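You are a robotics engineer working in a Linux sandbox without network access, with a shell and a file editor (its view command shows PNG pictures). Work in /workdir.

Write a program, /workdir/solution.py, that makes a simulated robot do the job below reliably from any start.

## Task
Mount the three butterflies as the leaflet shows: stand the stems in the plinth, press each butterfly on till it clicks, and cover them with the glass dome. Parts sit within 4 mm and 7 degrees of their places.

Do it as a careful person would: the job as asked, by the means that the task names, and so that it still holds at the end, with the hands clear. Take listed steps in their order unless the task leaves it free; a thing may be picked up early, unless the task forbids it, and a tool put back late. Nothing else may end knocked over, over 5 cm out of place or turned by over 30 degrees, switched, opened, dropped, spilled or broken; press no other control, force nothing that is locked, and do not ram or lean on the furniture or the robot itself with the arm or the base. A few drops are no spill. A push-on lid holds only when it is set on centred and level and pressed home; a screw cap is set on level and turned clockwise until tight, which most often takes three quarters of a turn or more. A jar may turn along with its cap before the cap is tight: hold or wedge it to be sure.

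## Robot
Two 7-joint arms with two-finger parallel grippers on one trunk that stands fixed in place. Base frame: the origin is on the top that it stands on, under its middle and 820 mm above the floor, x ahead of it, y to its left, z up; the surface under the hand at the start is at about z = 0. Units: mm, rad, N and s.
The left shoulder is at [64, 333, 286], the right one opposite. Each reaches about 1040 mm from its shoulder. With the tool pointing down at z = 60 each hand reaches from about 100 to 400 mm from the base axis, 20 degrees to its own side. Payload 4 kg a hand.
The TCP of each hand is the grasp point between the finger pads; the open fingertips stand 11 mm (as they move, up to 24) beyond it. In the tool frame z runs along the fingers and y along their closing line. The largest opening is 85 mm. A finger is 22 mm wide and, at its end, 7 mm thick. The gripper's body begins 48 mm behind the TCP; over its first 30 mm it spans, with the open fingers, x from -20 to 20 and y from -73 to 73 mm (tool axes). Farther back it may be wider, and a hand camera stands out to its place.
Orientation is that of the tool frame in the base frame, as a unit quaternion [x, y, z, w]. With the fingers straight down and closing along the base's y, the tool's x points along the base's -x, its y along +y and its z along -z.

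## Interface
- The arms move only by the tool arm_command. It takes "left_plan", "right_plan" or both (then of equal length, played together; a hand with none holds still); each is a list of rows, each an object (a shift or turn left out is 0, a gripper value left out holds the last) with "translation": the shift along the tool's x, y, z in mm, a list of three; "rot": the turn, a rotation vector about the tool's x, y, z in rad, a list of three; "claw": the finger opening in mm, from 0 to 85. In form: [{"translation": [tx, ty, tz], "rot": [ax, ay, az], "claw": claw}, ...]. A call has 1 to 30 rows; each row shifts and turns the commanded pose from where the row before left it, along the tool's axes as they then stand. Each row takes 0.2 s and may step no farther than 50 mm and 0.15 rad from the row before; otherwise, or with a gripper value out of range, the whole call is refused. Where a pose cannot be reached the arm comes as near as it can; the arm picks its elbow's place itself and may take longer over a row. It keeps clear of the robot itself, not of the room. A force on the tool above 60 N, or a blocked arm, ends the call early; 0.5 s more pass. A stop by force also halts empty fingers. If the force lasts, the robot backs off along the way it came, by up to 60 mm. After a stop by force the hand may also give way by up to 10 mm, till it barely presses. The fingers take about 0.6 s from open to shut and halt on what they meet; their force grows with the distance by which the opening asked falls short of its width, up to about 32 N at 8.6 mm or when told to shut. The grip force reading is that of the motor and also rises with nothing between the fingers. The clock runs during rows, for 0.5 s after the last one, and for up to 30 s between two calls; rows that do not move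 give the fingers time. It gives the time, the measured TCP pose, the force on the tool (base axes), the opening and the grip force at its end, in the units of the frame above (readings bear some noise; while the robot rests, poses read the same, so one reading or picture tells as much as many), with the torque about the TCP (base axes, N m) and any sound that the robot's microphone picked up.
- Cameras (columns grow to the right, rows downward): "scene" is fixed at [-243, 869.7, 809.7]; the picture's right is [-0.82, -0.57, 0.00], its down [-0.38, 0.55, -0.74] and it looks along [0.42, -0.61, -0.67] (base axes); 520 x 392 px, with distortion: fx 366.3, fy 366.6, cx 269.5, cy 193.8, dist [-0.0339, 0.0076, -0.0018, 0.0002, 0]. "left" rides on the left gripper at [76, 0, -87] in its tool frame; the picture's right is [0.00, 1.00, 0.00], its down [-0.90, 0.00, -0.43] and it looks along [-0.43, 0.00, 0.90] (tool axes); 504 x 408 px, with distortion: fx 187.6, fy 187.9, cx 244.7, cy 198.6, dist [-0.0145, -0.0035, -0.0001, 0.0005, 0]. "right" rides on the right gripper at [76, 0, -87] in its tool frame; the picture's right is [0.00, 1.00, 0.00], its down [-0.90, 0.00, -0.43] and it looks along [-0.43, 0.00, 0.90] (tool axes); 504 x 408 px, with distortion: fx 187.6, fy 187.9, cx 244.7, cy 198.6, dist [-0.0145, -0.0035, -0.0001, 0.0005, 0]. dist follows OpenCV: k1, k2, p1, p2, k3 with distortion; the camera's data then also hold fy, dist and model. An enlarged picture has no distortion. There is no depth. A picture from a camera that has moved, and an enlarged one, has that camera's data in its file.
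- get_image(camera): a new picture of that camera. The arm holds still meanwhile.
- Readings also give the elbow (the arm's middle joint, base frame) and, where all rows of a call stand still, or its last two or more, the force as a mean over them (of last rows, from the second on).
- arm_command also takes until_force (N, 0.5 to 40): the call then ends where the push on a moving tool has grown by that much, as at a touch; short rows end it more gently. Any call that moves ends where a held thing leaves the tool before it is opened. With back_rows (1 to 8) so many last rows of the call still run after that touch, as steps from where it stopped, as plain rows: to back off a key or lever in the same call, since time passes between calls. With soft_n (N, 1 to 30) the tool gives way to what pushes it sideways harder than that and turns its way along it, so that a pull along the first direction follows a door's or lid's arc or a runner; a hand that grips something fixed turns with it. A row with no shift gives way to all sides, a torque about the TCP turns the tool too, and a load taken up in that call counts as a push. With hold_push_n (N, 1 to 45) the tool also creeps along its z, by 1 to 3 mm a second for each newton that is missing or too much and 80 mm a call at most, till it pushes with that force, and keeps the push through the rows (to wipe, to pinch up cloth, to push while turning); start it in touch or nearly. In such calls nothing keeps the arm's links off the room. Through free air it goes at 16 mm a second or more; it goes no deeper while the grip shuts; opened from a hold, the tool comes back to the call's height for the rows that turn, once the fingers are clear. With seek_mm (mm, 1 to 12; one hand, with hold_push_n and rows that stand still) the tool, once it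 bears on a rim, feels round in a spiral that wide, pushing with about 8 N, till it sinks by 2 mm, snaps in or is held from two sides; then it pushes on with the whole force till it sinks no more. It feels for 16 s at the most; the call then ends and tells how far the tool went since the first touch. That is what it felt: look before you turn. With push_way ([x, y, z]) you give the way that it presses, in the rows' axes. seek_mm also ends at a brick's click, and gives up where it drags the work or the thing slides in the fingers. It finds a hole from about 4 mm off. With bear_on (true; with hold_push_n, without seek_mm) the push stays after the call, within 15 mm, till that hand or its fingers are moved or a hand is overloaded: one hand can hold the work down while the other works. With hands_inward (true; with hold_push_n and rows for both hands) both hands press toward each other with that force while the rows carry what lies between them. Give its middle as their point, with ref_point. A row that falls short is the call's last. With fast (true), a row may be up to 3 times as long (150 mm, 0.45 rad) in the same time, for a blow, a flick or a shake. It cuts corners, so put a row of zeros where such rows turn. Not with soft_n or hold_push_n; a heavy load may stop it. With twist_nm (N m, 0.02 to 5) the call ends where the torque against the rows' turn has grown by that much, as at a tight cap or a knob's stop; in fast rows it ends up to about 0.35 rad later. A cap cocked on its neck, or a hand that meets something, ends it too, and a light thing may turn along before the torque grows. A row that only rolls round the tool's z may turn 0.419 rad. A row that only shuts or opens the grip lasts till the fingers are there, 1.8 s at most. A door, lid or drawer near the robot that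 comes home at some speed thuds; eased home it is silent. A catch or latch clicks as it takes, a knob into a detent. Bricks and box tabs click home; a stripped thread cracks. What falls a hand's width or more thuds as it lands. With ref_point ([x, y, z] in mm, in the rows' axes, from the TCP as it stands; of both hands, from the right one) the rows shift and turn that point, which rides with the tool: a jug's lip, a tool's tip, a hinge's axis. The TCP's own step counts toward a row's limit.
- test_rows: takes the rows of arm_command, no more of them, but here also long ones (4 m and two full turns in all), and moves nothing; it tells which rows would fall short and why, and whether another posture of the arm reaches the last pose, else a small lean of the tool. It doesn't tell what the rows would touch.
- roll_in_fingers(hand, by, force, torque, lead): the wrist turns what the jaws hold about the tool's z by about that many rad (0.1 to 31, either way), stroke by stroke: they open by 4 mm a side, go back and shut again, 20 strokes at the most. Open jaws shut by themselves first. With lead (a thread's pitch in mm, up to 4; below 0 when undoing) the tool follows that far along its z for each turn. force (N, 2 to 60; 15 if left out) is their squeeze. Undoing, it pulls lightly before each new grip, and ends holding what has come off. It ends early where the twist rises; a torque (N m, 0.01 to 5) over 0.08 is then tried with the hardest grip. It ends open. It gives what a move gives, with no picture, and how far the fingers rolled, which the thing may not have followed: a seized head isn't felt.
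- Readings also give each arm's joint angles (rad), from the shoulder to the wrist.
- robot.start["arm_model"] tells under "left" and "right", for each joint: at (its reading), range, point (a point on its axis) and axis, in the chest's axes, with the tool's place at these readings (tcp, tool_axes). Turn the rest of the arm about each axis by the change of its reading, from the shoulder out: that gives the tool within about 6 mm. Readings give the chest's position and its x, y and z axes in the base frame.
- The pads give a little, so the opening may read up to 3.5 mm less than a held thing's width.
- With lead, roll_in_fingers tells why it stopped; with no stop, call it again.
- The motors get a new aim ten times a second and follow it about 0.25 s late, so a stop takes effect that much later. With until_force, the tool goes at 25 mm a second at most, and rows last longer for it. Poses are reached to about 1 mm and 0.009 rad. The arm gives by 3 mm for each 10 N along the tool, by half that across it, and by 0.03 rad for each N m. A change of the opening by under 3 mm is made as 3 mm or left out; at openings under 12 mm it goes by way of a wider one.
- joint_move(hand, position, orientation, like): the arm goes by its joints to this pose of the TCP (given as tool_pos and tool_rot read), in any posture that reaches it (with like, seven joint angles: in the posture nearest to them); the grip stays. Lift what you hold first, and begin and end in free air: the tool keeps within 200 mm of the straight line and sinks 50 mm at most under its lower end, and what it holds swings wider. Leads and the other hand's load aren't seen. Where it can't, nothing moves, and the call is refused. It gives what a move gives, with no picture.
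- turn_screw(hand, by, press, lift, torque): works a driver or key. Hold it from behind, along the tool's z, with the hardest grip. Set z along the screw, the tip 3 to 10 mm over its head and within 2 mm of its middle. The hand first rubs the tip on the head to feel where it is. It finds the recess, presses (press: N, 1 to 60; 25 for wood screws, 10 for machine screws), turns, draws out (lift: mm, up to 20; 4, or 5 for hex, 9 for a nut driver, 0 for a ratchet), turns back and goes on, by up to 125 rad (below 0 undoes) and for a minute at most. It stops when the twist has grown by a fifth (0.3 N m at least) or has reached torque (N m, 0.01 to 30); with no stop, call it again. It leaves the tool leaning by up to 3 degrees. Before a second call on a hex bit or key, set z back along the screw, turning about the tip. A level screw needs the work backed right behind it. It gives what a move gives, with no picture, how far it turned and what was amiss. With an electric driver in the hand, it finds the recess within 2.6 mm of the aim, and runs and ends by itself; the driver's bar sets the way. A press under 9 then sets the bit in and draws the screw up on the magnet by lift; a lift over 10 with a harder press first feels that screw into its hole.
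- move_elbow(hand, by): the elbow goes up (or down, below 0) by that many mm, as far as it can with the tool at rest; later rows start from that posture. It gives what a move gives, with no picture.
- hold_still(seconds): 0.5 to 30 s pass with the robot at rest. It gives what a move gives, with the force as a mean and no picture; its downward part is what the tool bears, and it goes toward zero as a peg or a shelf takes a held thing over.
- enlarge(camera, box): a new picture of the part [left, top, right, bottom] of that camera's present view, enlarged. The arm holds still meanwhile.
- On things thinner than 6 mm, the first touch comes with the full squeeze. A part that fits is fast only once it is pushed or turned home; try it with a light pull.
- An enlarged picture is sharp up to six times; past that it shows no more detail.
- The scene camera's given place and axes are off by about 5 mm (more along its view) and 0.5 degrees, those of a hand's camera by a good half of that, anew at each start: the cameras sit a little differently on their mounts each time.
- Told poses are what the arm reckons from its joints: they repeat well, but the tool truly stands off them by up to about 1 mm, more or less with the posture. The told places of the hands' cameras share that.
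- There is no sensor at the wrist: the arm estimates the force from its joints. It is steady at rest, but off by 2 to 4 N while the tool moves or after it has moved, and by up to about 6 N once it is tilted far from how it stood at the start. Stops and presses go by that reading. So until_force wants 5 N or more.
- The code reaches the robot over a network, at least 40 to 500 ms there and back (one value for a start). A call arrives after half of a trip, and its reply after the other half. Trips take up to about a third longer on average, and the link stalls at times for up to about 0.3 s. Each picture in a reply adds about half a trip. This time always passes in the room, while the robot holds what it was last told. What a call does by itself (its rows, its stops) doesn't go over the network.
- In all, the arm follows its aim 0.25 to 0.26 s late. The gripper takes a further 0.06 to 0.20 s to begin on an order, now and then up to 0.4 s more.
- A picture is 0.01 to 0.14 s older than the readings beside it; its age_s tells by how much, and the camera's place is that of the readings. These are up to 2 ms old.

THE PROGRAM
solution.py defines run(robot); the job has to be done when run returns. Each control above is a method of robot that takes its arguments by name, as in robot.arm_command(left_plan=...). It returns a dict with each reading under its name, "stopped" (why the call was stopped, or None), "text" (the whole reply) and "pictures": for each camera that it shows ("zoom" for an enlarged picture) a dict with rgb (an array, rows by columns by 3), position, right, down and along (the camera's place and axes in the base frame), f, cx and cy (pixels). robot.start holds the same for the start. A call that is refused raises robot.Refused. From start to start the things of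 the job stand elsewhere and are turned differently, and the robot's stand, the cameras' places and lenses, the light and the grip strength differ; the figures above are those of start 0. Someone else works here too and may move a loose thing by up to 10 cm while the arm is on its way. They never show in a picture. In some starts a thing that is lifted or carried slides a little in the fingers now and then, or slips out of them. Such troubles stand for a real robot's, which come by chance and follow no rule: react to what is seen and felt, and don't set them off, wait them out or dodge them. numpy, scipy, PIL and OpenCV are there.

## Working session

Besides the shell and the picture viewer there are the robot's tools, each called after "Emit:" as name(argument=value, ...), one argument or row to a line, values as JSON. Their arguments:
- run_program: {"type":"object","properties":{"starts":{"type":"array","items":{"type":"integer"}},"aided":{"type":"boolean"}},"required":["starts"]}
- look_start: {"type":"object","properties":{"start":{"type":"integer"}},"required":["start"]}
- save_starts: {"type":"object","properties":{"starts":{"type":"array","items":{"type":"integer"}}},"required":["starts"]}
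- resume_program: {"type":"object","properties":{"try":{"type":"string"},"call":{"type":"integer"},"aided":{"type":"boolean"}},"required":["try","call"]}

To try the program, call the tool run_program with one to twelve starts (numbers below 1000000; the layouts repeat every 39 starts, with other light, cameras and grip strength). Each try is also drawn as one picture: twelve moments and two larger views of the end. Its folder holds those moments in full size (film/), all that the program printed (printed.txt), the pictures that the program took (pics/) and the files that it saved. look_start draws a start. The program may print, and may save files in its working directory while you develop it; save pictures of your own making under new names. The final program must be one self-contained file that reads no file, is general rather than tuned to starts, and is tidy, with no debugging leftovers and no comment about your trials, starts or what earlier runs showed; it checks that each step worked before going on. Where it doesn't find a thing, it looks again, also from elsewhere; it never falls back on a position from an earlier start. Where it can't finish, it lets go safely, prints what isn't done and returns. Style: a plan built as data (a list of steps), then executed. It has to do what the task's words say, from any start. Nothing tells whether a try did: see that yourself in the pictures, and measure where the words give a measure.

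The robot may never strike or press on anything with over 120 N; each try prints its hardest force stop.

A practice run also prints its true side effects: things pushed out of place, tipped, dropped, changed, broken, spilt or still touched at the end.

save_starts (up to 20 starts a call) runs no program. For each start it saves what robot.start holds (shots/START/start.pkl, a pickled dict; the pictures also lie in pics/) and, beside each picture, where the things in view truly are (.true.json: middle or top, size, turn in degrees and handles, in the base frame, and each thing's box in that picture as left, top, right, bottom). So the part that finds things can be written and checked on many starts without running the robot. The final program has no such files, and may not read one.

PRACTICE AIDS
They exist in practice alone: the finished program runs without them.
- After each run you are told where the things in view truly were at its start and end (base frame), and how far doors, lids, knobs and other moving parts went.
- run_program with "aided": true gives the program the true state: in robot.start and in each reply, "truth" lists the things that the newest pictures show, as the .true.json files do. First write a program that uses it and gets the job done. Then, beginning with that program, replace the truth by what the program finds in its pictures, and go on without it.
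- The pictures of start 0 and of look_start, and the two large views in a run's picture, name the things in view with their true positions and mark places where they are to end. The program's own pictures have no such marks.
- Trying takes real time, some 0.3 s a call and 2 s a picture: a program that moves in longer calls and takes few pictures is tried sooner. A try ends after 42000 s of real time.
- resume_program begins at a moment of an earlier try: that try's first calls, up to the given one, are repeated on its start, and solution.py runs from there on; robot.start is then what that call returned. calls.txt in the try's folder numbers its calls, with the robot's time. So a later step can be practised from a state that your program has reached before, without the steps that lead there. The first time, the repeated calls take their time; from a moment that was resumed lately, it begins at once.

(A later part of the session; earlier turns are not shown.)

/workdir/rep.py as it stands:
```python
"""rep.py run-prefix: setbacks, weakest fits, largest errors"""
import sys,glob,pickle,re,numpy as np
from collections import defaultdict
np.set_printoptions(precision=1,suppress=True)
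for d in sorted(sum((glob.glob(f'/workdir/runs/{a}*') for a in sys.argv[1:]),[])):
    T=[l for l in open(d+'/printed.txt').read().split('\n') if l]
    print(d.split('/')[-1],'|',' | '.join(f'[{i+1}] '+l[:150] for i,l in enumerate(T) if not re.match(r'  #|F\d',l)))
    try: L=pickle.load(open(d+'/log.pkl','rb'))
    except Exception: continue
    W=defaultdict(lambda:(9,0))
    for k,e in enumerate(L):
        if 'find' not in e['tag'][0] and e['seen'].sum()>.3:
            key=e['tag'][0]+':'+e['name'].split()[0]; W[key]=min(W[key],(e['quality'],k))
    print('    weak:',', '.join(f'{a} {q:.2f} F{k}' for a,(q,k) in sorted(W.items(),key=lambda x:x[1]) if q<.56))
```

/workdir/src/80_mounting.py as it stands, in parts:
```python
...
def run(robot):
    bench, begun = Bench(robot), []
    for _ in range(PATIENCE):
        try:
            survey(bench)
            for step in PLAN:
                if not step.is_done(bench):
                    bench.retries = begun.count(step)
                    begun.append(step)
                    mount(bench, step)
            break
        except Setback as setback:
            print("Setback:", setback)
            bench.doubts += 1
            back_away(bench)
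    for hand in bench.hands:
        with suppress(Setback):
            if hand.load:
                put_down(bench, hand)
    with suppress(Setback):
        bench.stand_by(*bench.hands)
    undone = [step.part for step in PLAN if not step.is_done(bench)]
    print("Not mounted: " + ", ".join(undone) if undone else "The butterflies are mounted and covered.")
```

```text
truly, at the end (base frame, mm): long brass stem middle [296.0, -305.0, 67.0], turned -91.0 degrees; medium brass stem middle [264.0, -288.0, 52.0], turned 135.0 degrees; short brass stem middle [264.0, -325.0, 37.0], turned -145.0 degrees; glass dome middle [275.0, -305.0, 114.0], turned -5.0 degrees; blue enamel butterfly middle [296.0, -305.0, 131.0], turned 90.0 degrees; orange enamel butterfly middle [264.0, -288.0, 101.0], turned -91.0 degrees; yellow enamel butterfly middle [264.0, -325.0, 71.0], turned -91.0 degrees; lavender oil bottle pump middle [349.0, -715.0, 157.0], slid to -0.0 (shut 0.0, open 14.0); hair dryer switch middle [313.0, 263.0, 48.0], turned to -0.0 degrees (shut 0.0, open 50.0); roller heater lid middle [484.0, 215.0, 102.0], turned to -0.0 degrees (shut 0.0, open 95.0); hair dryer middle [295.0, 230.0, 36.0], turned -90.0 degrees; curling wand switch middle [235.0, -530.0, 44.0], turned to -0.0 degrees (shut 0.0, open 50.0); lavender oil bottle middle [355.0, -715.0, 67.0], turned -90.0 degrees; perfume bottle middle [524.0, -603.0, 510.0], turned -91.0 degrees; curling wand middle [240.0, -630.0, 18.0], turned -90.0 degrees; roller heater switch middle [415.0, 140.0, 28.0], turned to -0.0 degrees (shut 0.0, open 50.0)
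truly, parts that move: oil diffuser lid turns from 0 (shut) to 100 (open) degrees: -0 at the start, -0 to -0 on the way, -0 at the end; lavender oil bottle pump slides from 0 (shut) to 14 (open) mm: -0 at the start, -0 to -0 on the way, -0 at the end; wax heat dial turns from 0 (shut) to 140 (open) degrees: 0 at the start, 0 to 0 on the way, 0 at the end; curling wand switch turns from 0 (shut) to 50 (open) degrees: -0 at the start, -0 to -0 on the way, -0 at the end; ring box lid turns from 0 (shut) to 115 (open) degrees: -0 at the start, -0 to -0 on the way, -0 at the end; nail lamp button slides from 0 (shut) to 3 (open) mm: -0 at the start, -0 to -0 on the way, -0 at the end; roller heater switch turns from 0 (shut) to 50 (open) degrees: -0 at the start, -0 to -0 on the way, -0 at the end; hair dryer switch turns from 0 (shut) to 50 (open) degrees: -0 at the start, -0 to -0 on the way, -0 at the end

start 90: the program ran to its end; ended at 601 s after 347 calls; force stops 0; side effects: none; picture: runs/022_start90/film.png
truly, at the start (base frame, mm): long brass stem middle [365.0, -203.0, 65.0], turned -90.0 degrees; medium brass stem middle [289.0, -203.0, 50.0], turned -90.0 degrees; short brass stem middle [257.0, -172.0, 31.0], turned 77.0 degrees; glass dome middle [352.0, -74.0, 98.0], turned 58.0 degrees; blue enamel butterfly middle [263.0, -421.0, 38.0], turned -90.0 degrees; orange enamel butterfly middle [347.0, -421.0, 38.0], turned -90.0 degrees; yellow enamel butterfly middle [305.0, -421.0, 38.0], turned -90.0 degrees; lavender oil bottle pump middle [399.0, -715.0, 157.0], slid to -0.0 (shut 0.0, open 14.0); perfume bottle middle [574.0, -603.0, 510.0], turned -91.0 degrees; perfume bottle middle [589.0, -533.0, 515.0], turned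 -92.0 degrees; wax warmer plug middle [668.0, 50.0, 260.0], turned -90.0 degrees; nail lamp plug middle [668.0, -150.0, 260.0], turned -90.0 degrees; perfume bottle middle [580.0, -658.0, 521.0], turned -89.0 degrees; battery charger plug middle [668.0, -505.0, 260.0], turned -90.0 degrees; perfume bottle stopper middle [574.0, -603.0, 544.0], turned -91.0 degrees; perfume bottle middle [593.0, -466.0, 517.0], turned -98.0 degrees
truly, at the end (base frame, mm): long brass stem middle [345.0, -306.0, 67.0], turned -90.0 degrees; medium brass stem middle [315.0, -288.0, 52.0], turned -105.0 degrees; short brass stem middle [314.0, -324.0, 37.0], turned 137.0 degrees; glass dome middle [325.0, -305.0, 114.0], turned 57.0 degrees; blue enamel butterfly middle [345.0, -306.0, 131.0], turned -92.0 degrees; orange enamel butterfly middle [315.0, -288.0, 101.0], turned 88.0 degrees; yellow enamel butterfly middle [314.0, -324.0, 71.0], turned -92.0 degrees; lavender oil bottle pump middle [399.0, -715.0, 157.0], slid to -0.0 (shut 0.0, open 14.0); hair dryer switch middle [363.0, 263.0, 48.0], turned to -0.0 degrees (shut 0.0, open 50.0); roller heater lid middle [534.0, 215.0, 102.0], turned to -0.0 degrees (shut 0.0, open 95.0); hair dryer middle [345.0, 230.0, 36.0], turned -90.0 degrees; curling wand switch middle [285.0, -530.0, 44.0], turned to -0.0 degrees (shut 0.0, open 50.0); lavender oil bottle middle [405.0, -715.0, 67.0], turned -90.0 degrees; perfume bottle middle [574.0, -603.0, 510.0], turned -91.0 degrees; curling wand middle [290.0, -630.0, 18.0], turned -90.0 degrees; roller heater switch middle [465.0, 140.0, 28.0], turned to -0.0 degrees (shut 0.0, open 50.0)
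truly, parts that move: lavender oil bottle pump slides from 0 (shut) to 14 (open) mm: -0 at the start, -0 to -0 on the way, -0 at the end; curling wand switch turns from 0 (shut) to 50 (open) degrees: -0 at the start, -0 to -0 on the way, -0 at the end; wax heat dial turns from 0 (shut) to 140 (open) degrees: 0 at the start, 0 to 0 on the way, 0 at the end; oil diffuser lid turns from 0 (shut) to 100 (open) degrees: -0 at the start, -0 to -0 on the way, -0 at the end; nail lamp button slides from 0 (shut) to 3 (open) mm: -0 at the start, -0 to -0 on the way, -0 at the end; roller heater switch turns from 0 (shut) to 50 (open) degrees: -0 at the start, -0 to -0 on the way, -0 at the end; hair dryer switch turns from 0 (shut) to 50 (open) degrees: -0 at the start, -0 to -0 on the way, -0 at the end; roller heater lid turns from 0 (shut) to 95 (open) degrees: -0 at the start, -0 to -0 on the way, -0 at the end

start 91: the program ran to its end; ended at 551 s after 372 calls; force stops 0; side effects: none; picture: runs/022_start91/film.png
truly, at the start (base frame, mm): long brass stem middle [365.0, -153.0, 65.0], turned -90.0 degrees; medium brass stem middle [289.0, -153.0, 50.0], turned -90.0 degrees; short brass stem middle [372.0, -10.0, 31.0], turned -103.0 degrees; glass dome middle [278.0, -62.0, 98.0], turned 80.0 degrees; blue enamel butterfly middle [263.0, -371.0, 38.0], turned -90.0 degrees; orange enamel butterfly middle [347.0, -371.0, 38.0], turned -90.0 degrees; yellow enamel butterfly middle [305.0, -371.0, 38.0], turned -90.0 degrees; nail lamp plug middle [668.0, -100.0, 260.0], turned -90.0 degrees; wax warmer plug middle [668.0, 100.0, 260.0], turned -90.0 degrees; lavender oil bottle pump middle [399.0, -665.0, 157.0], slid to -0.0 (shut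 0.0, open 14.0); nail lamp cord middle [653.0, -91.0, 81.0]; nail lamp button middle [555.0, -225.0, 109.0], slid to -0.0 (shut 0.0, open 3.0); wax warmer middle [525.0, 40.0, 38.0], turned -90.0 degrees; lavender oil bottle middle [405.0, -665.0, 67.0], turned -90.0 degrees; oil diffuser lid middle [540.0, -650.0, 108.0], turned to -0.0 degrees (shut 0.0, open 100.0); nail lamp middle [535.0, -170.0, 53.0], turned -90.0 degrees
truly, at the end (base frame, mm): long brass stem middle [346.0, -255.0, 67.0], turned -90.0 degrees; medium brass stem middle [289.0, -153.0, 50.0], turned -90.0 degrees; short brass stem middle [372.0, -10.0, 31.0], turned -103.0 degrees; glass dome middle [278.0, -62.0, 98.0], turned 80.0 degrees; blue enamel butterfly middle [263.0, -371.0, 38.0], turned -90.0 degrees; orange enamel butterfly middle [347.0, -371.0, 38.0], turned -104.0 degrees; yellow enamel butterfly middle [305.0, -371.0, 38.0], turned -90.0 degrees; lavender oil bottle pump middle [399.0, -665.0, 157.0], slid to -0.0 (shut 0.0, open 14.0); hair dryer switch middle [363.0, 313.0, 48.0], turned to -0.0 degrees (shut 0.0, open 50.0); roller heater lid middle [534.0, 265.0, 102.0], turned to -0.0 degrees (shut 0.0, open 95.0); hair dryer middle [345.0, 280.0, 36.0], turned -90.0 degrees; curling wand switch middle [285.0, -480.0, 44.0], turned to -0.0 degrees (shut 0.0, open 50.0); lavender oil bottle middle [405.0, -665.0, 67.0], turned -90.0 degrees; curling wand middle [290.0, -580.0, 18.0], turned -90.0 degrees; roller heater switch middle [465.0, 190.0, 28.0], turned to -0.0 degrees (shut 0.0, open 50.0); oil diffuser lid middle [540.0, -650.0, 108.0], turned to -0.0 degrees (shut 0.0, open 100.0)
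truly, parts that move: lavender oil bottle pump slides from 0 (shut) to 14 (open) mm: -0 at the start, -0 to -0 on the way, -0 at the end; nail lamp button slides from 0 (shut) to 3 (open) mm: -0 at the start, -0 to -0 on the way, -0 at the end; oil diffuser lid turns from 0 (shut) to 100 (open) degrees: -0 at the start, -0 to -0 on the way, -0 at the end; curling wand switch turns from 0 (shut) to 50 (open) degrees: -0 at the start, -0 to -0 on the way, -0 at the end; wax heat dial turns from 0 (shut) to 140 (open) degrees: 0 at the start, 0 to 0 on the way, 0 at the end; sprung minus contact slides from 0 (shut) to 4 (open) mm: -0 at the start, -0 to -0 on the way, -0 at the end; roller heater switch turns from 0 (shut) to 50 (open) degrees: -0 at the start, -0 to -0 on the way, -0 at the end; hair dryer switch turns from 0 (shut) to 50 (open) degrees: -0 at the start, -0 to -0 on the way, -0 at the end

start 95: the program ran to its end; ended at 915 s after 429 calls; force stops 0; side effects: pressed on bench shelves with the arm or base; picture: runs/022_start95/film.png
truly, at the start (base frame, mm): long brass stem middle [315.0, -203.0, 65.0], turned -90.0 degrees; medium brass stem middle [239.0, -203.0, 50.0], turned -90.0 degrees; short brass stem middle [301.0, -55.0, 31.0], turned 7.0 degrees; glass dome middle [206.0, -94.0, 98.0], turned 171.0 degrees; blue enamel butterfly middle [213.0, -421.0, 38.0], turned -90.0 degrees; orange enamel butterfly middle [355.0, -200.0, 13.0], turned 153.0 degrees; yellow enamel butterfly middle [255.0, -421.0, 38.0], turned -90.0 degrees; nail lamp plug middle [618.0, -150.0, 260.0], turned -90.0 degrees; wax warmer plug middle [618.0, 50.0, 260.0], turned -90.0 degrees; battery charger plug middle [618.0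, -505.0, 260.0], turned -90.0 degrees; oil diffuser plug middle [618.0, -640.0, 260.0], turned -90.0 degrees; curling wand plug middle [618.0, -440.0, 260.0], turned -90.0 degrees; perfume bottle middle [524.0, -603.0, 510.0], turned -91.0 degrees; perfume bottle middle [539.0, -533.0, 515.0], turned -92.0 degrees; oil diffuser lid middle [490.0, -700.0, 108.0], turned to -0.0 degrees (shut 0.0, open 100.0); lavender oil bottle pump middle [349.0, -715.0, 157.0], slid to -0.0 (shut 0.0, open 14.0)
truly, at the end (base frame, mm): long brass stem middle [296.0, -306.0, 67.0], turned -90.0 degrees; medium brass stem middle [264.0, -288.0, 52.0], turned -90.0 degrees; short brass stem middle [264.0, -323.0, 37.0], turned -134.0 degrees; glass dome middle [275.0, -306.0, 114.0], turned 153.0 degrees; blue enamel butterfly middle [296.0, -306.0, 131.0], turned -90.0 degrees; orange enamel butterfly middle [264.0, -288.0, 101.0], turned -91.0 degrees; yellow enamel butterfly middle [264.0, -323.0, 71.0], turned -91.0 degrees; lavender oil bottle pump middle [349.0, -715.0, 157.0], slid to -0.0 (shut 0.0, open 14.0); hair dryer switch middle [313.0, 263.0, 48.0], turned to -0.0 degrees (shut 0.0, open 50.0); roller heater lid middle [484.0, 215.0, 102.0], turned to -0.0 degrees (shut 0.0, open 95.0); hair dryer middle [295.0, 230.0, 36.0], turned -90.0 degrees; curling wand switch middle [235.0, -530.0, 44.0], turned to -0.0 degrees (shut 0.0, open 50.0); lavender oil bottle middle [355.0, -715.0, 67.0], turned -90.0 degrees; perfume bottle middle [524.0, -603.0, 510.0], turned -91.0 degrees; curling wand middle [240.0, -630.0, 18.0], turned -90.0 degrees; perfume bottle middle [530.0, -658.0, 521.0], turned -89.0 degrees
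truly, parts that move: oil diffuser lid turns from 0 (shut) to 100 (open) degrees: -0 at the start, -0 to -0 on the way, -0 at the end; lavender oil bottle pump slides from 0 (shut) to 14 (open) mm: -0 at the start, -0 to -0 on the way, -0 at the end; wax heat dial turns from 0 (shut) to 140 (open) degrees: 0 at the start, 0 to 0 on the way, 0 at the end; curling wand switch turns from 0 (shut) to 50 (open) degrees: -0 at the start, -0 to -0 on the way, -0 at the end; ring box lid turns from 0 (shut) to 115 (open) degrees: -0 at the start, -0 to -0 on the way, -0 at the end; nail lamp button slides from 0 (shut) to 3 (open) mm: -0 at the start, -0 to -0 on the way, -0 at the end; roller heater switch turns from 0 (shut) to 50 (open) degrees: -0 at the start, -0 to -0 on the way, -0 at the end; hair dryer switch turns from 0 (shut) to 50 (open) degrees: -0 at the start, -0 to -0 on the way, -0 at the end

start 96: the program ran to its end; ended at 525 s after 346 calls; force stops 0; side effects: none; picture: runs/022_start96/film.png
truly, at the start (base frame, mm): long brass stem middle [315.0, -203.0, 65.0], turned -90.0 degrees; medium brass stem middle [239.0, -203.0, 50.0], turned -90.0 degrees; short brass stem middle [211.0, -122.0, 31.0], turned -12.0 degrees; glass dome middle [298.0, -94.0, 98.0], turned -87.0 degrees; blue enamel butterfly middle [213.0, -421.0, 38.0], turned -90.0 degrees; orange enamel butterfly middle [297.0, -421.0, 38.0], turned -90.0 degrees; yellow enamel butterfly middle [255.0, -421.0, 38.0], turned -90.0 degrees; battery charger plug middle [618.0, -505.0, 260.0], turned -90.0 degrees; oil diffuser plug middle [618.0, -640.0, 260.0], turned -90.0 degrees; wax warmer plug middle [618.0, 50.0, 260.0], turned -90.0 degrees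; perfume bottle middle [524.0, -603.0, 510.0], turned -91.0 degrees; lavender oil bottle pump middle [349.0, -715.0, 157.0], slid to -0.0 (shut 0.0, open 14.0); curling wand plug middle [618.0, -440.0, 260.0], turned -90.0 degrees; perfume bottle middle [539.0, -533.0, 515.0], turned -92.0 degrees; oil diffuser lid middle [490.0, -700.0, 108.0], turned to -0.0 degrees (shut 0.0, open 100.0); nail lamp cord middle [603.0, -141.0, 81.0]
truly, at the end (base frame, mm): long brass stem middle [296.0, -306.0, 67.0], turned -90.0 degrees; medium brass stem middle [264.0, -288.0, 52.0], turned -119.0 degrees; short brass stem middle [265.0, -324.0, 37.0], turned -42.0 degrees; glass dome middle [275.0, -306.0, 114.0], turned -86.0 degrees; blue enamel butterfly middle [296.0, -306.0, 131.0], turned -89.0 degrees; orange enamel butterfly middle [264.0, -288.0, 101.0], turned 90.0 degrees; yellow enamel butterfly middle [265.0, -324.0, 71.0], turned -89.0 degrees; lavender oil bottle pump middle [349.0, -715.0, 157.0], slid to -0.0 (shut 0.0, open 14.0); hair dryer switch middle [313.0, 263.0, 48.0], turned to -0.0 degrees (shut 0.0, open 50.0); roller heater lid middle [484.0, 215.0, 102.0], turned to -0.0 degrees (shut 0.0, open 95.0); hair dryer middle [295.0, 230.0, 36.0], turned -90.0 degrees; curling wand switch middle [235.0, -530.0, 44.0], turned to -0.0 degrees (shut 0.0, open 50.0); lavender oil bottle middle [355.0, -715.0, 67.0], turned -90.0 degrees; perfume bottle middle [524.0, -603.0, 510.0], turned -91.0 degrees; curling wand middle [240.0, -630.0, 18.0], turned -90.0 degrees; roller heater switch middle [415.0, 140.0, 28.0], turned to -0.0 degrees (shut 0.0, open 50.0)
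truly, parts that move: lavender oil bottle pump slides from 0 (shut) to 14 (open) mm: -0 at the start, -0 to -0 on the way, -0 at the end; oil diffuser lid turns from 0 (shut) to 100 (open) degrees: -0 at the start, -0 to -0 on the way, -0 at the end; wax heat dial turns from 0 (shut) to 140 (open) degrees: 0 at the start, 0 to 0 on the way, 0 at the end; curling wand switch turns from 0 (shut) to 50 (open) degrees: -0 at the start, -0 to -0 on the way, -0 at the end; ring box lid turns from 0 (shut) to 115 (open) degrees: -0 at the start, -0 to -0 on the way, -0 at the end; nail lamp button slides from 0 (shut) to 3 (open) mm: -0 at the start, -0 to -0 on the way, -0 at the end; roller heater switch turns from 0 (shut) to 50 (open) degrees: -0 at the start, -0 to -0 on the way, -0 at the end; hair dryer switch turns from 0 (shut) to 50 (open) degrees: -0 at the start, -0 to -0 on the way, -0 at the end

start 97: the program ran to its end; ended at 638 s after 338 calls; force stops 0; side effects: none; picture: runs/022_start97/film.png
truly, at the start (base frame, mm): long brass stem middle [315.0, -203.0, 65.0], turned -90.0 degrees; medium brass stem middle [239.0, -203.0, 50.0], turned -90.0 degrees; short brass stem middle [348.0, -196.0, 31.0], turned 45.0 degrees; glass dome middle [241.0, -13.0, 94.0], turned -116.0 degrees; blue enamel butterfly middle [213.0, -421.0, 38.0], turned -90.0 degrees; orange enamel butterfly middle [297.0, -421.0, 38.0], turned -90.0 degrees; yellow enamel butterfly middle [255.0, -421.0, 38.0], turned -90.0 degrees; wax warmer plug middle [618.0, 50.0, 260.0], turned -90.0 degrees; curling wand plug middle [618.0, -440.0, 260.0], turned -90.0 degrees; battery charger plug middle [618.0, -505.0, 260.0], turned -90.0 degrees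; nail lamp plug middle [618.0, -150.0, 260.0], turned -90.0 degrees; toothbrush charger plug middle [618.0, -350.0, 260.0], turned -90.0 degrees; curling wand cord middle [500.0, -446.0, 49.0]; oil diffuser plug middle [618.0, -640.0, 260.0], turned -90.0 degrees; battery charger cord middle [600.0, -489.0, 86.0]; nail lamp button middle [505.0, -275.0, 109.0], slid to -0.0 (shut 0.0, open 3.0)
truly, at the end (base frame, mm): long brass stem middle [296.0, -306.0, 67.0], turned -90.0 degrees; medium brass stem middle [264.0, -287.0, 52.0], turned -120.0 degrees; short brass stem middle [265.0, -325.0, 37.0], turned 120.0 degrees; glass dome middle [275.0, -307.0, 114.0], turned -117.0 degrees; blue enamel butterfly middle [296.0, -306.0, 131.0], turned -90.0 degrees; orange enamel butterfly middle [264.0, -287.0, 101.0], turned -90.0 degrees; yellow enamel butterfly middle [265.0, -324.0, 71.0], turned -90.0 degrees; lavender oil bottle pump middle [349.0, -715.0, 157.0], slid to -0.0 (shut 0.0, open 14.0); hair dryer switch middle [313.0, 263.0, 48.0], turned to -0.0 degrees (shut 0.0, open 50.0); roller heater lid middle [484.0, 215.0, 102.0], turned to -0.0 degrees (shut 0.0, open 95.0); hair dryer middle [295.0, 230.0, 36.0], turned -90.0 degrees; curling wand switch middle [235.0, -530.0, 44.0], turned to -0.0 degrees (shut 0.0, open 50.0); lavender oil bottle middle [355.0, -715.0, 67.0], turned -90.0 degrees; curling wand middle [240.0, -630.0, 18.0], turned -90.0 degrees; roller heater switch middle [415.0, 140.0, 28.0], turned to -0.0 degrees (shut 0.0, open 50.0); oil diffuser lid middle [490.0, -700.0, 108.0], turned to -0.0 degrees (shut 0.0, open 100.0)
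truly, parts that move: nail lamp button slides from 0 (shut) to 3 (open) mm: -0 at the start, -0 to -0 on the way, -0 at the end; lavender oil bottle pump slides from 0 (shut) to 14 (open) mm: -0 at the start, -0 to -0 on the way, -0 at the end; wax heat dial turns from 0 (shut) to 140 (open) degrees: 0 at the start, 0 to 0 on the way, 0 at the end; curling wand switch turns from 0 (shut) to 50 (open) degrees: -0 at the start, -0 to -0 on the way, -0 at the end; oil diffuser lid turns from 0 (shut) to 100 (open) degrees: -0 at the start, -0 to -0 on the way, -0 at the end; roller heater switch turns from 0 (shut) to 50 (open) degrees: -0 at the start, -0 to -0 on the way, -0 at the end; hair dryer switch turns from 0 (shut) to 50 (open) degrees: -0 at the start, -0 to -0 on the way, -0 at the end; roller heater lid turns from 0 (shut) to 95 (open) degrees: -0 at the start, -0 to -0 on the way, -0 at the end

start 98: the program ran to its end; ended at 461 s after 307 calls; force stops 0; side effects: none; picture: runs/022_start98/film.png
truly, at the start (base frame, mm): long brass stem middle [315.0, -203.0, 65.0], turned -90.0 degrees; medium brass stem middle [239.0, -203.0, 50.0], turned -90.0 degrees; short brass stem middle [272.0, -14.0, 23.0], turned -120.0 degrees; glass dome middle [275.0, -112.0, 98.0], turned -90.0 degrees; blue enamel butterfly middle [213.0, -421.0, 38.0], turned -90.0 degrees; orange enamel butterfly middle [297.0, -421.0, 38.0], turned -90.0 degrees; yellow enamel butterfly middle [255.0, -421.0, 38.0], turned -90.0 degrees; lavender oil bottle pump middle [349.0, -715.0, 157.0], slid to -0.0 (shut 0.0, open 14.0); oil diffuser lid middle [490.0, -700.0, 108.0], turned to -0.0 degrees (shut 0.0, open 100.0); oil diffuser plug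 middle [618.0, -640.0, 260.0], turned -90.0 degrees; battery charger plug middle [618.0, -505.0, 260.0], turned -90.0 degrees; lavender oil bottle middle [355.0, -715.0, 67.0], turned -90.0 degrees; oil diffuser cord middle [603.0, -629.0, 83.0]; curling wand plug middle [618.0, -440.0, 260.0], turned -90.0 degrees; diffuser button middle [418.0, -700.0, 21.0], slid to -0.0 (shut 0.0, open 3.0); oil diffuser middle [487.0, -700.0, 45.0], turned -90.0 degrees
truly, at the end (base frame, mm): long brass stem middle [112.0, -114.0, 6.0], turned -30.0 degrees; medium brass stem middle [239.0, -203.0, 50.0], turned -90.0 degrees; short brass stem middle [272.0, -14.0, 23.0], turned -120.0 degrees; glass dome middle [275.0, -112.0, 98.0], turned -90.0 degrees; blue enamel butterfly middle [213.0, -421.0, 38.0], turned -90.0 degrees; orange enamel butterfly middle [297.0, -421.0, 38.0], turned -90.0 degrees; yellow enamel butterfly middle [255.0, -421.0, 38.0], turned -90.0 degrees; lavender oil bottle pump middle [349.0, -715.0, 157.0], slid to -0.0 (shut 0.0, open 14.0); hair dryer switch middle [313.0, 263.0, 48.0], turned to -0.0 degrees (shut 0.0, open 50.0); roller heater lid middle [484.0, 215.0, 102.0], turned to -0.0 degrees (shut 0.0, open 95.0); hair dryer middle [295.0, 230.0, 36.0], turned -90.0 degrees; curling wand switch middle [235.0, -530.0, 44.0], turned to -0.0 degrees (shut 0.0, open 50.0); lavender oil bottle middle [355.0, -715.0, 67.0], turned -90.0 degrees; curling wand middle [240.0, -630.0, 18.0], turned -90.0 degrees; roller heater switch middle [415.0, 140.0, 28.0], turned to -0.0 degrees (shut 0.0, open 50.0); oil diffuser lid middle [490.0, -700.0, 108.0], turned to -0.0 degrees (shut 0.0, open 100.0)
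truly, parts that move: lavender oil bottle pump slides from 0 (shut) to 14 (open) mm: -0 at the start, -0 to -0 on the way, -0 at the end; oil diffuser lid turns from 0 (shut) to 100 (open) degrees: -0 at the start, -0 to -0 on the way, -0 at the end; diffuser button slides from 0 (shut) to 3 (open) mm: -0 at the start, -0 to -0 on the way, -0 at the end; wax heat dial turns from 0 (shut) to 140 (open) degrees: 0 at the start, 0 to 0 on the way, 0 at the end; curling wand switch turns from 0 (shut) to 50 (open) degrees: -0 at the start, -0 to -0 on the way, -0 at the end; nail lamp button slides from 0 (shut) to 3 (open) mm: -0 at the start, -0 to -0 on the way, -0 at the end; make-up lamp switch turns from 0 (shut) to 50 (open) degrees: 50 at the start, 50 to 50 on the way, 50 at the end; roller heater switch turns from 0 (shut) to 50 (open) degrees: -0 at the start, -0 to -0 on the way, -0 at the end

start 99: the program ran to its end; ended at 558 s after 333 calls; force stops 0; side effects: none; picture: runs/022_start99/film.png
truly, at the start (base frame, mm): long brass stem middle [315.0, -203.0, 65.0], turned -90.0 degrees; medium brass stem middle [239.0, -203.0, 50.0], turned -90.0 degrees; short brass stem middle [196.0, -200.0, 31.0], turned -157.0 degrees; glass dome middle [292.0, -63.0, 98.0], turned 139.0 degrees; blue enamel butterfly middle [213.0, -421.0, 38.0], turned -90.0 degrees; orange enamel butterfly middle [297.0, -421.0, 38.0], turned -90.0 degrees; yellow enamel butterfly middle [255.0, -421.0, 38.0], turned -90.0 degrees; wax warmer plug middle [618.0, 50.0, 260.0], turned -90.0 degrees; nail lamp plug middle [618.0, -150.0, 260.0], turned -90.0 degrees; perfume bottle middle [539.0, -533.0, 515.0], turned -92.0 degrees; perfume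 bottle middle [524.0, -603.0, 510.0], turned -91.0 degrees; perfume bottle middle [543.0, -466.0, 517.0], turned -98.0 degrees; lavender oil bottle pump middle [349.0, -715.0, 157.0], slid to -0.0 (shut 0.0, open 14.0); battery charger plug middle [618.0, -505.0, 260.0], turned -90.0 degrees; ring box middle [550.0, -371.0, 497.0], turned -88.0 degrees; curling wand plug middle [618.0, -440.0, 260.0], turned -90.0 degrees
truly, at the end (base frame, mm): long brass stem middle [296.0, -306.0, 67.0], turned -90.0 degrees; medium brass stem middle [264.0, -288.0, 52.0], turned -120.0 degrees; short brass stem middle [264.0, -324.0, 37.0], turned -84.0 degrees; glass dome middle [276.0, -306.0, 114.0], turned 137.0 degrees; blue enamel butterfly middle [296.0, -306.0, 131.0], turned -90.0 degrees; orange enamel butterfly middle [264.0, -288.0, 101.0], turned 90.0 degrees; yellow enamel butterfly middle [264.0, -324.0, 71.0], turned -89.0 degrees; lavender oil bottle pump middle [349.0, -715.0, 157.0], slid to -0.0 (shut 0.0, open 14.0); hair dryer switch middle [313.0, 263.0, 48.0], turned to -0.0 degrees (shut 0.0, open 50.0); roller heater lid middle [484.0, 215.0, 102.0], turned to -0.0 degrees (shut 0.0, open 95.0); hair dryer middle [295.0, 230.0, 36.0], turned -90.0 degrees; curling wand switch middle [235.0, -530.0, 44.0], turned to -0.0 degrees (shut 0.0, open 50.0); lavender oil bottle middle [355.0, -715.0, 67.0], turned -90.0 degrees; perfume bottle middle [524.0, -603.0, 510.0], turned -91.0 degrees; curling wand middle [240.0, -630.0, 18.0], turned -90.0 degrees; perfume bottle middle [530.0, -658.0, 521.0], turned -89.0 degrees
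truly, parts that move: lavender oil bottle pump slides from 0 (shut) to 14 (open) mm: -0 at the start, -0 to -0 on the way, -0 at the end; wax heat dial turns from 0 (shut) to 140 (open) degrees: 0 at the start, 0 to 0 on the way, 0 at the end; ring box lid turns from 0 (shut) to 115 (open) degrees: -0 at the start, -0 to -0 on the way, -0 at the end; curling wand switch turns from 0 (shut) to 50 (open) degrees: -0 at the start, -0 to -0 on the way, -0 at the end; nail lamp button slides from 0 (shut) to 3 (open) mm: -0 at the start, -0 to -0 on the way, -0 at the end; roller heater switch turns from 0 (shut) to 50 (open) degrees: -0 at the start, -0 to -0 on the way, -0 at the end; hair dryer switch turns from 0 (shut) to 50 (open) degrees: -0 at the start, -0 to -0 on the way, -0 at the end; roller heater lid turns from 0 (shut) to 95 (open) degrees: -0 at the start, -0 to -0 on the way, -0 at the end

start 101: the program ran to its end; ended at 640 s after 405 calls; force stops 0; side effects: none; picture: runs/022_start101/film.png
truly, at the start (base frame, mm): long brass stem middle [365.0, -153.0, 65.0], turned -90.0 degrees; medium brass stem middle [289.0, -153.0, 50.0], turned -90.0 degrees; short brass stem middle [327.0, -153.0, 35.0], turned -90.0 degrees; glass dome middle [239.0, -35.0, 96.0], turned 45.0 degrees; blue enamel butterfly middle [263.0, -371.0, 38.0], turned -90.0 degrees; orange enamel butterfly middle [347.0, -371.0, 38.0], turned -90.0 degrees; yellow enamel butterfly middle [305.0, -371.0, 38.0], turned -90.0 degrees; lavender oil bottle pump middle [399.0, -665.0, 157.0], slid to -0.0 (shut 0.0, open 14.0); nail lamp plug middle [668.0, -100.0, 260.0], turned -90.0 degrees; oil diffuser lid middle [540.0, -650.0, 108.0],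 turned to -0.0 degrees (shut 0.0, open 100.0); wax warmer plug middle [668.0, 100.0, 260.0], turned -90.0 degrees; oil diffuser plug middle [668.0, -590.0, 260.0], turned -90.0 degrees; lavender oil bottle middle [405.0, -665.0, 67.0], turned -90.0 degrees; diffuser button middle [468.0, -650.0, 21.0], slid to -0.0 (shut 0.0, open 3.0); nail lamp cord middle [653.0, -92.0, 81.0]; battery charger plug middle [668.0, -455.0, 260.0], turned -90.0 degrees
truly, at the end (base frame, mm): long brass stem middle [346.0, -257.0, 67.0], turned -90.0 degrees; medium brass stem middle [315.0, -238.0, 52.0], turned -105.0 degrees; short brass stem middle [315.0, -274.0, 37.0], turned -44.0 degrees; glass dome middle [109.0, -68.0, 55.0], turned 105.0 degrees; blue enamel butterfly middle [346.0, -257.0, 131.0], turned -90.0 degrees; orange enamel butterfly middle [315.0, -238.0, 101.0], turned 89.0 degrees; yellow enamel butterfly middle [315.0, -274.0, 71.0], turned -90.0 degrees; lavender oil bottle pump middle [399.0, -665.0, 157.0], slid to -0.0 (shut 0.0, open 14.0); hair dryer switch middle [363.0, 313.0, 48.0], turned to -0.0 degrees (shut 0.0, open 50.0); roller heater lid middle [534.0, 265.0, 102.0], turned to -0.0 degrees (shut 0.0, open 95.0); hair dryer middle [345.0, 280.0, 36.0], turned -90.0 degrees; curling wand switch middle [285.0, -480.0, 44.0], turned to -0.0 degrees (shut 0.0, open 50.0); lavender oil bottle middle [405.0, -665.0, 67.0], turned -90.0 degrees; curling wand middle [290.0, -580.0, 18.0], turned -90.0 degrees; roller heater switch middle [465.0, 190.0, 28.0], turned to -0.0 degrees (shut 0.0, open 50.0); oil diffuser lid middle [540.0, -650.0, 108.0], turned to -0.0 degrees (shut 0.0, open 100.0)
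truly, parts that move: lavender oil bottle pump slides from 0 (shut) to 14 (open) mm: -0 at the start, -0 to -0 on the way, -0 at the end; oil diffuser lid turns from 0 (shut) to 100 (open) degrees: -0 at the start, -0 to -0 on the way, -0 at the end; diffuser button slides from 0 (shut) to 3 (open) mm: -0 at the start, -0 to -0 on the way, -0 at the end; curling wand switch turns from 0 (shut) to 50 (open) degrees: -0 at the start, -0 to -0 on the way, -0 at the end; wax heat dial turns from 0 (shut) to 140 (open) degrees: 0 at the start, 0 to 0 on the way, 0 at the end; sprung minus contact slides from 0 (shut) to 4 (open) mm: -0 at the start, -0 to -0 on the way, -0 at the end; nail lamp button slides from 0 (shut) to 3 (open) mm: -0 at the start, -0 to -0 on the way, -0 at the end; roller heater switch turns from 0 (shut) to 50 (open) degrees: -0 at the start, -0 to -0 on the way, -0 at the end
```

```bash
cd /workdir; python3 rep.py 022 | sed 's/Setback: //g; s/ butterfly//g' | cut -c1-700
```

```text
022_start101 | [291] stopped in row 6 (right hand): the held thing left the tool; the commanded pose is now the measured one | [323] stopped in row 13 (right hand): the held thing left the tool; the commanded pose is now the measured one | [347] cannot find the dome | [370] cannot find the dome | [396] cannot find the dome | [420] cannot find the dome | [445] cannot find the dome | [450] Not mounted: dome | [451] cpu 126 pics 176
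    weak: check_on:dome 0.10 F188
022_start79 | [90] stopped in row 6 (right hand): the held thing left the tool; the commanded pose is now the measured one | [193] the left arm has fallen short | [309] the left arm has fallen short | [333] the left arm has fallen short | [358] the left arm has fallen short | [382] the left arm has fallen short | [408] the left arm has fallen short | [412] Not mounted: blue, dome | [413] cpu 145 pics 212
    weak: 
022_start80 | [266] neither hand can get at the blue | [287] neither hand can get at the blue | [309] neither hand can get at the blue | [331] neither hand can get at the blue | [353] neither hand can get at the blue | [375] neither hand can get at the blue | [397] neither hand can get at the blue | [403] Not mounted: blue, dome | [404] cpu 186 pics 198
    weak: 
022_start85 | [196] stopped in row 4 (right hand): the held thing left the tool; the commanded pose is now the measured one | [226] cannot find the yellow | [254] neither hand can get at the yellow | [275] neither hand can get at the yellow | [297] neither hand can get at the yellow | [319] neither hand can get at the yellow | [341] neither hand can get at the yellow | [347] Not mounted: yellow, orange, blue, dome | [348] cpu 329 pics 207
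    weak: check_on:yellow 0.16 F174
022_start89 | [148] the left arm has fallen short | [408] The butterflies are mounted and covered. | [409] cpu 125 pics 156
    weak: review:long 0.50 F243, review:short 0.55 F241
022_start90 | [297] the left arm has fallen short | [367] The butterflies are mounted and covered. | [368] cpu 129 pics 139
    weak: review:blue 0.54 F195
022_start91 | [151] the fingers did not get hold of the medium stem | [183] the fingers did not get hold of the medium stem | [215] the fingers did not get hold of the medium stem | [247] the fingers did not get hold of the medium stem | [275] the medium stem is not where it was | [304] the medium stem is not where it was | [337] the fingers did not get hold of the medium stem | [343] Not mounted: medium stem, short stem, yellow, orange, blue, dome | [344] cpu 126 pics 226
    weak: take:medium 0.39 F300, check_on:medium 0.53 F324
022_start95 | [167] the left arm has fallen short | [242] stopped in row 21 (left hand): the arm was blocked; the commanded pose is now the measured one | [246] stopped in row 9 (left hand): the arm was blocked (upper arm on something outside); the commanded pose is now the measured one | [250] stopped in row 2 (left hand): the arm was blocked (upper arm on something outside); the commanded pose is now the measured one | [368] stopped in row 11 (right hand): the held thing left the tool; the commanded pose is now the measured one | [441] The butterflies are mounted and covered. | [442] cpu 147 pics 183
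    weak: review:short 0.44 F286, check_on:dome 0.49 F258, review:long 0.54 F288
022_start96 | [170] the left arm has fallen short | [365] The butterflies are mounted and covered. | [366] cpu 88 pics 144
    weak: 
022_start97 | [287] the left arm has fallen short | [359] The butterflies are mounted and covered. | [360] cpu 110 pics 134
    weak: 
022_start98 | [107] the long stem has not stayed where it was put | [154] neither hand can get at the long stem | [175] neither hand can get at the long stem | [196] neither hand can get at the long stem | [217] neither hand can get at the long stem | [238] neither hand can get at the long stem | [293] neither hand can get at the long stem | [299] Not mounted: long stem, medium stem, short stem, yellow, orange, blue, dome | [300] cpu 250 pics 214
    weak: check_on:long 0.10 F121, put_aside:long 0.25 F99, gauge:long 0.30 F96
022_start99 | [361] The butterflies are mounted and covered. | [362] cpu 88 pics 141
    weak: 
```

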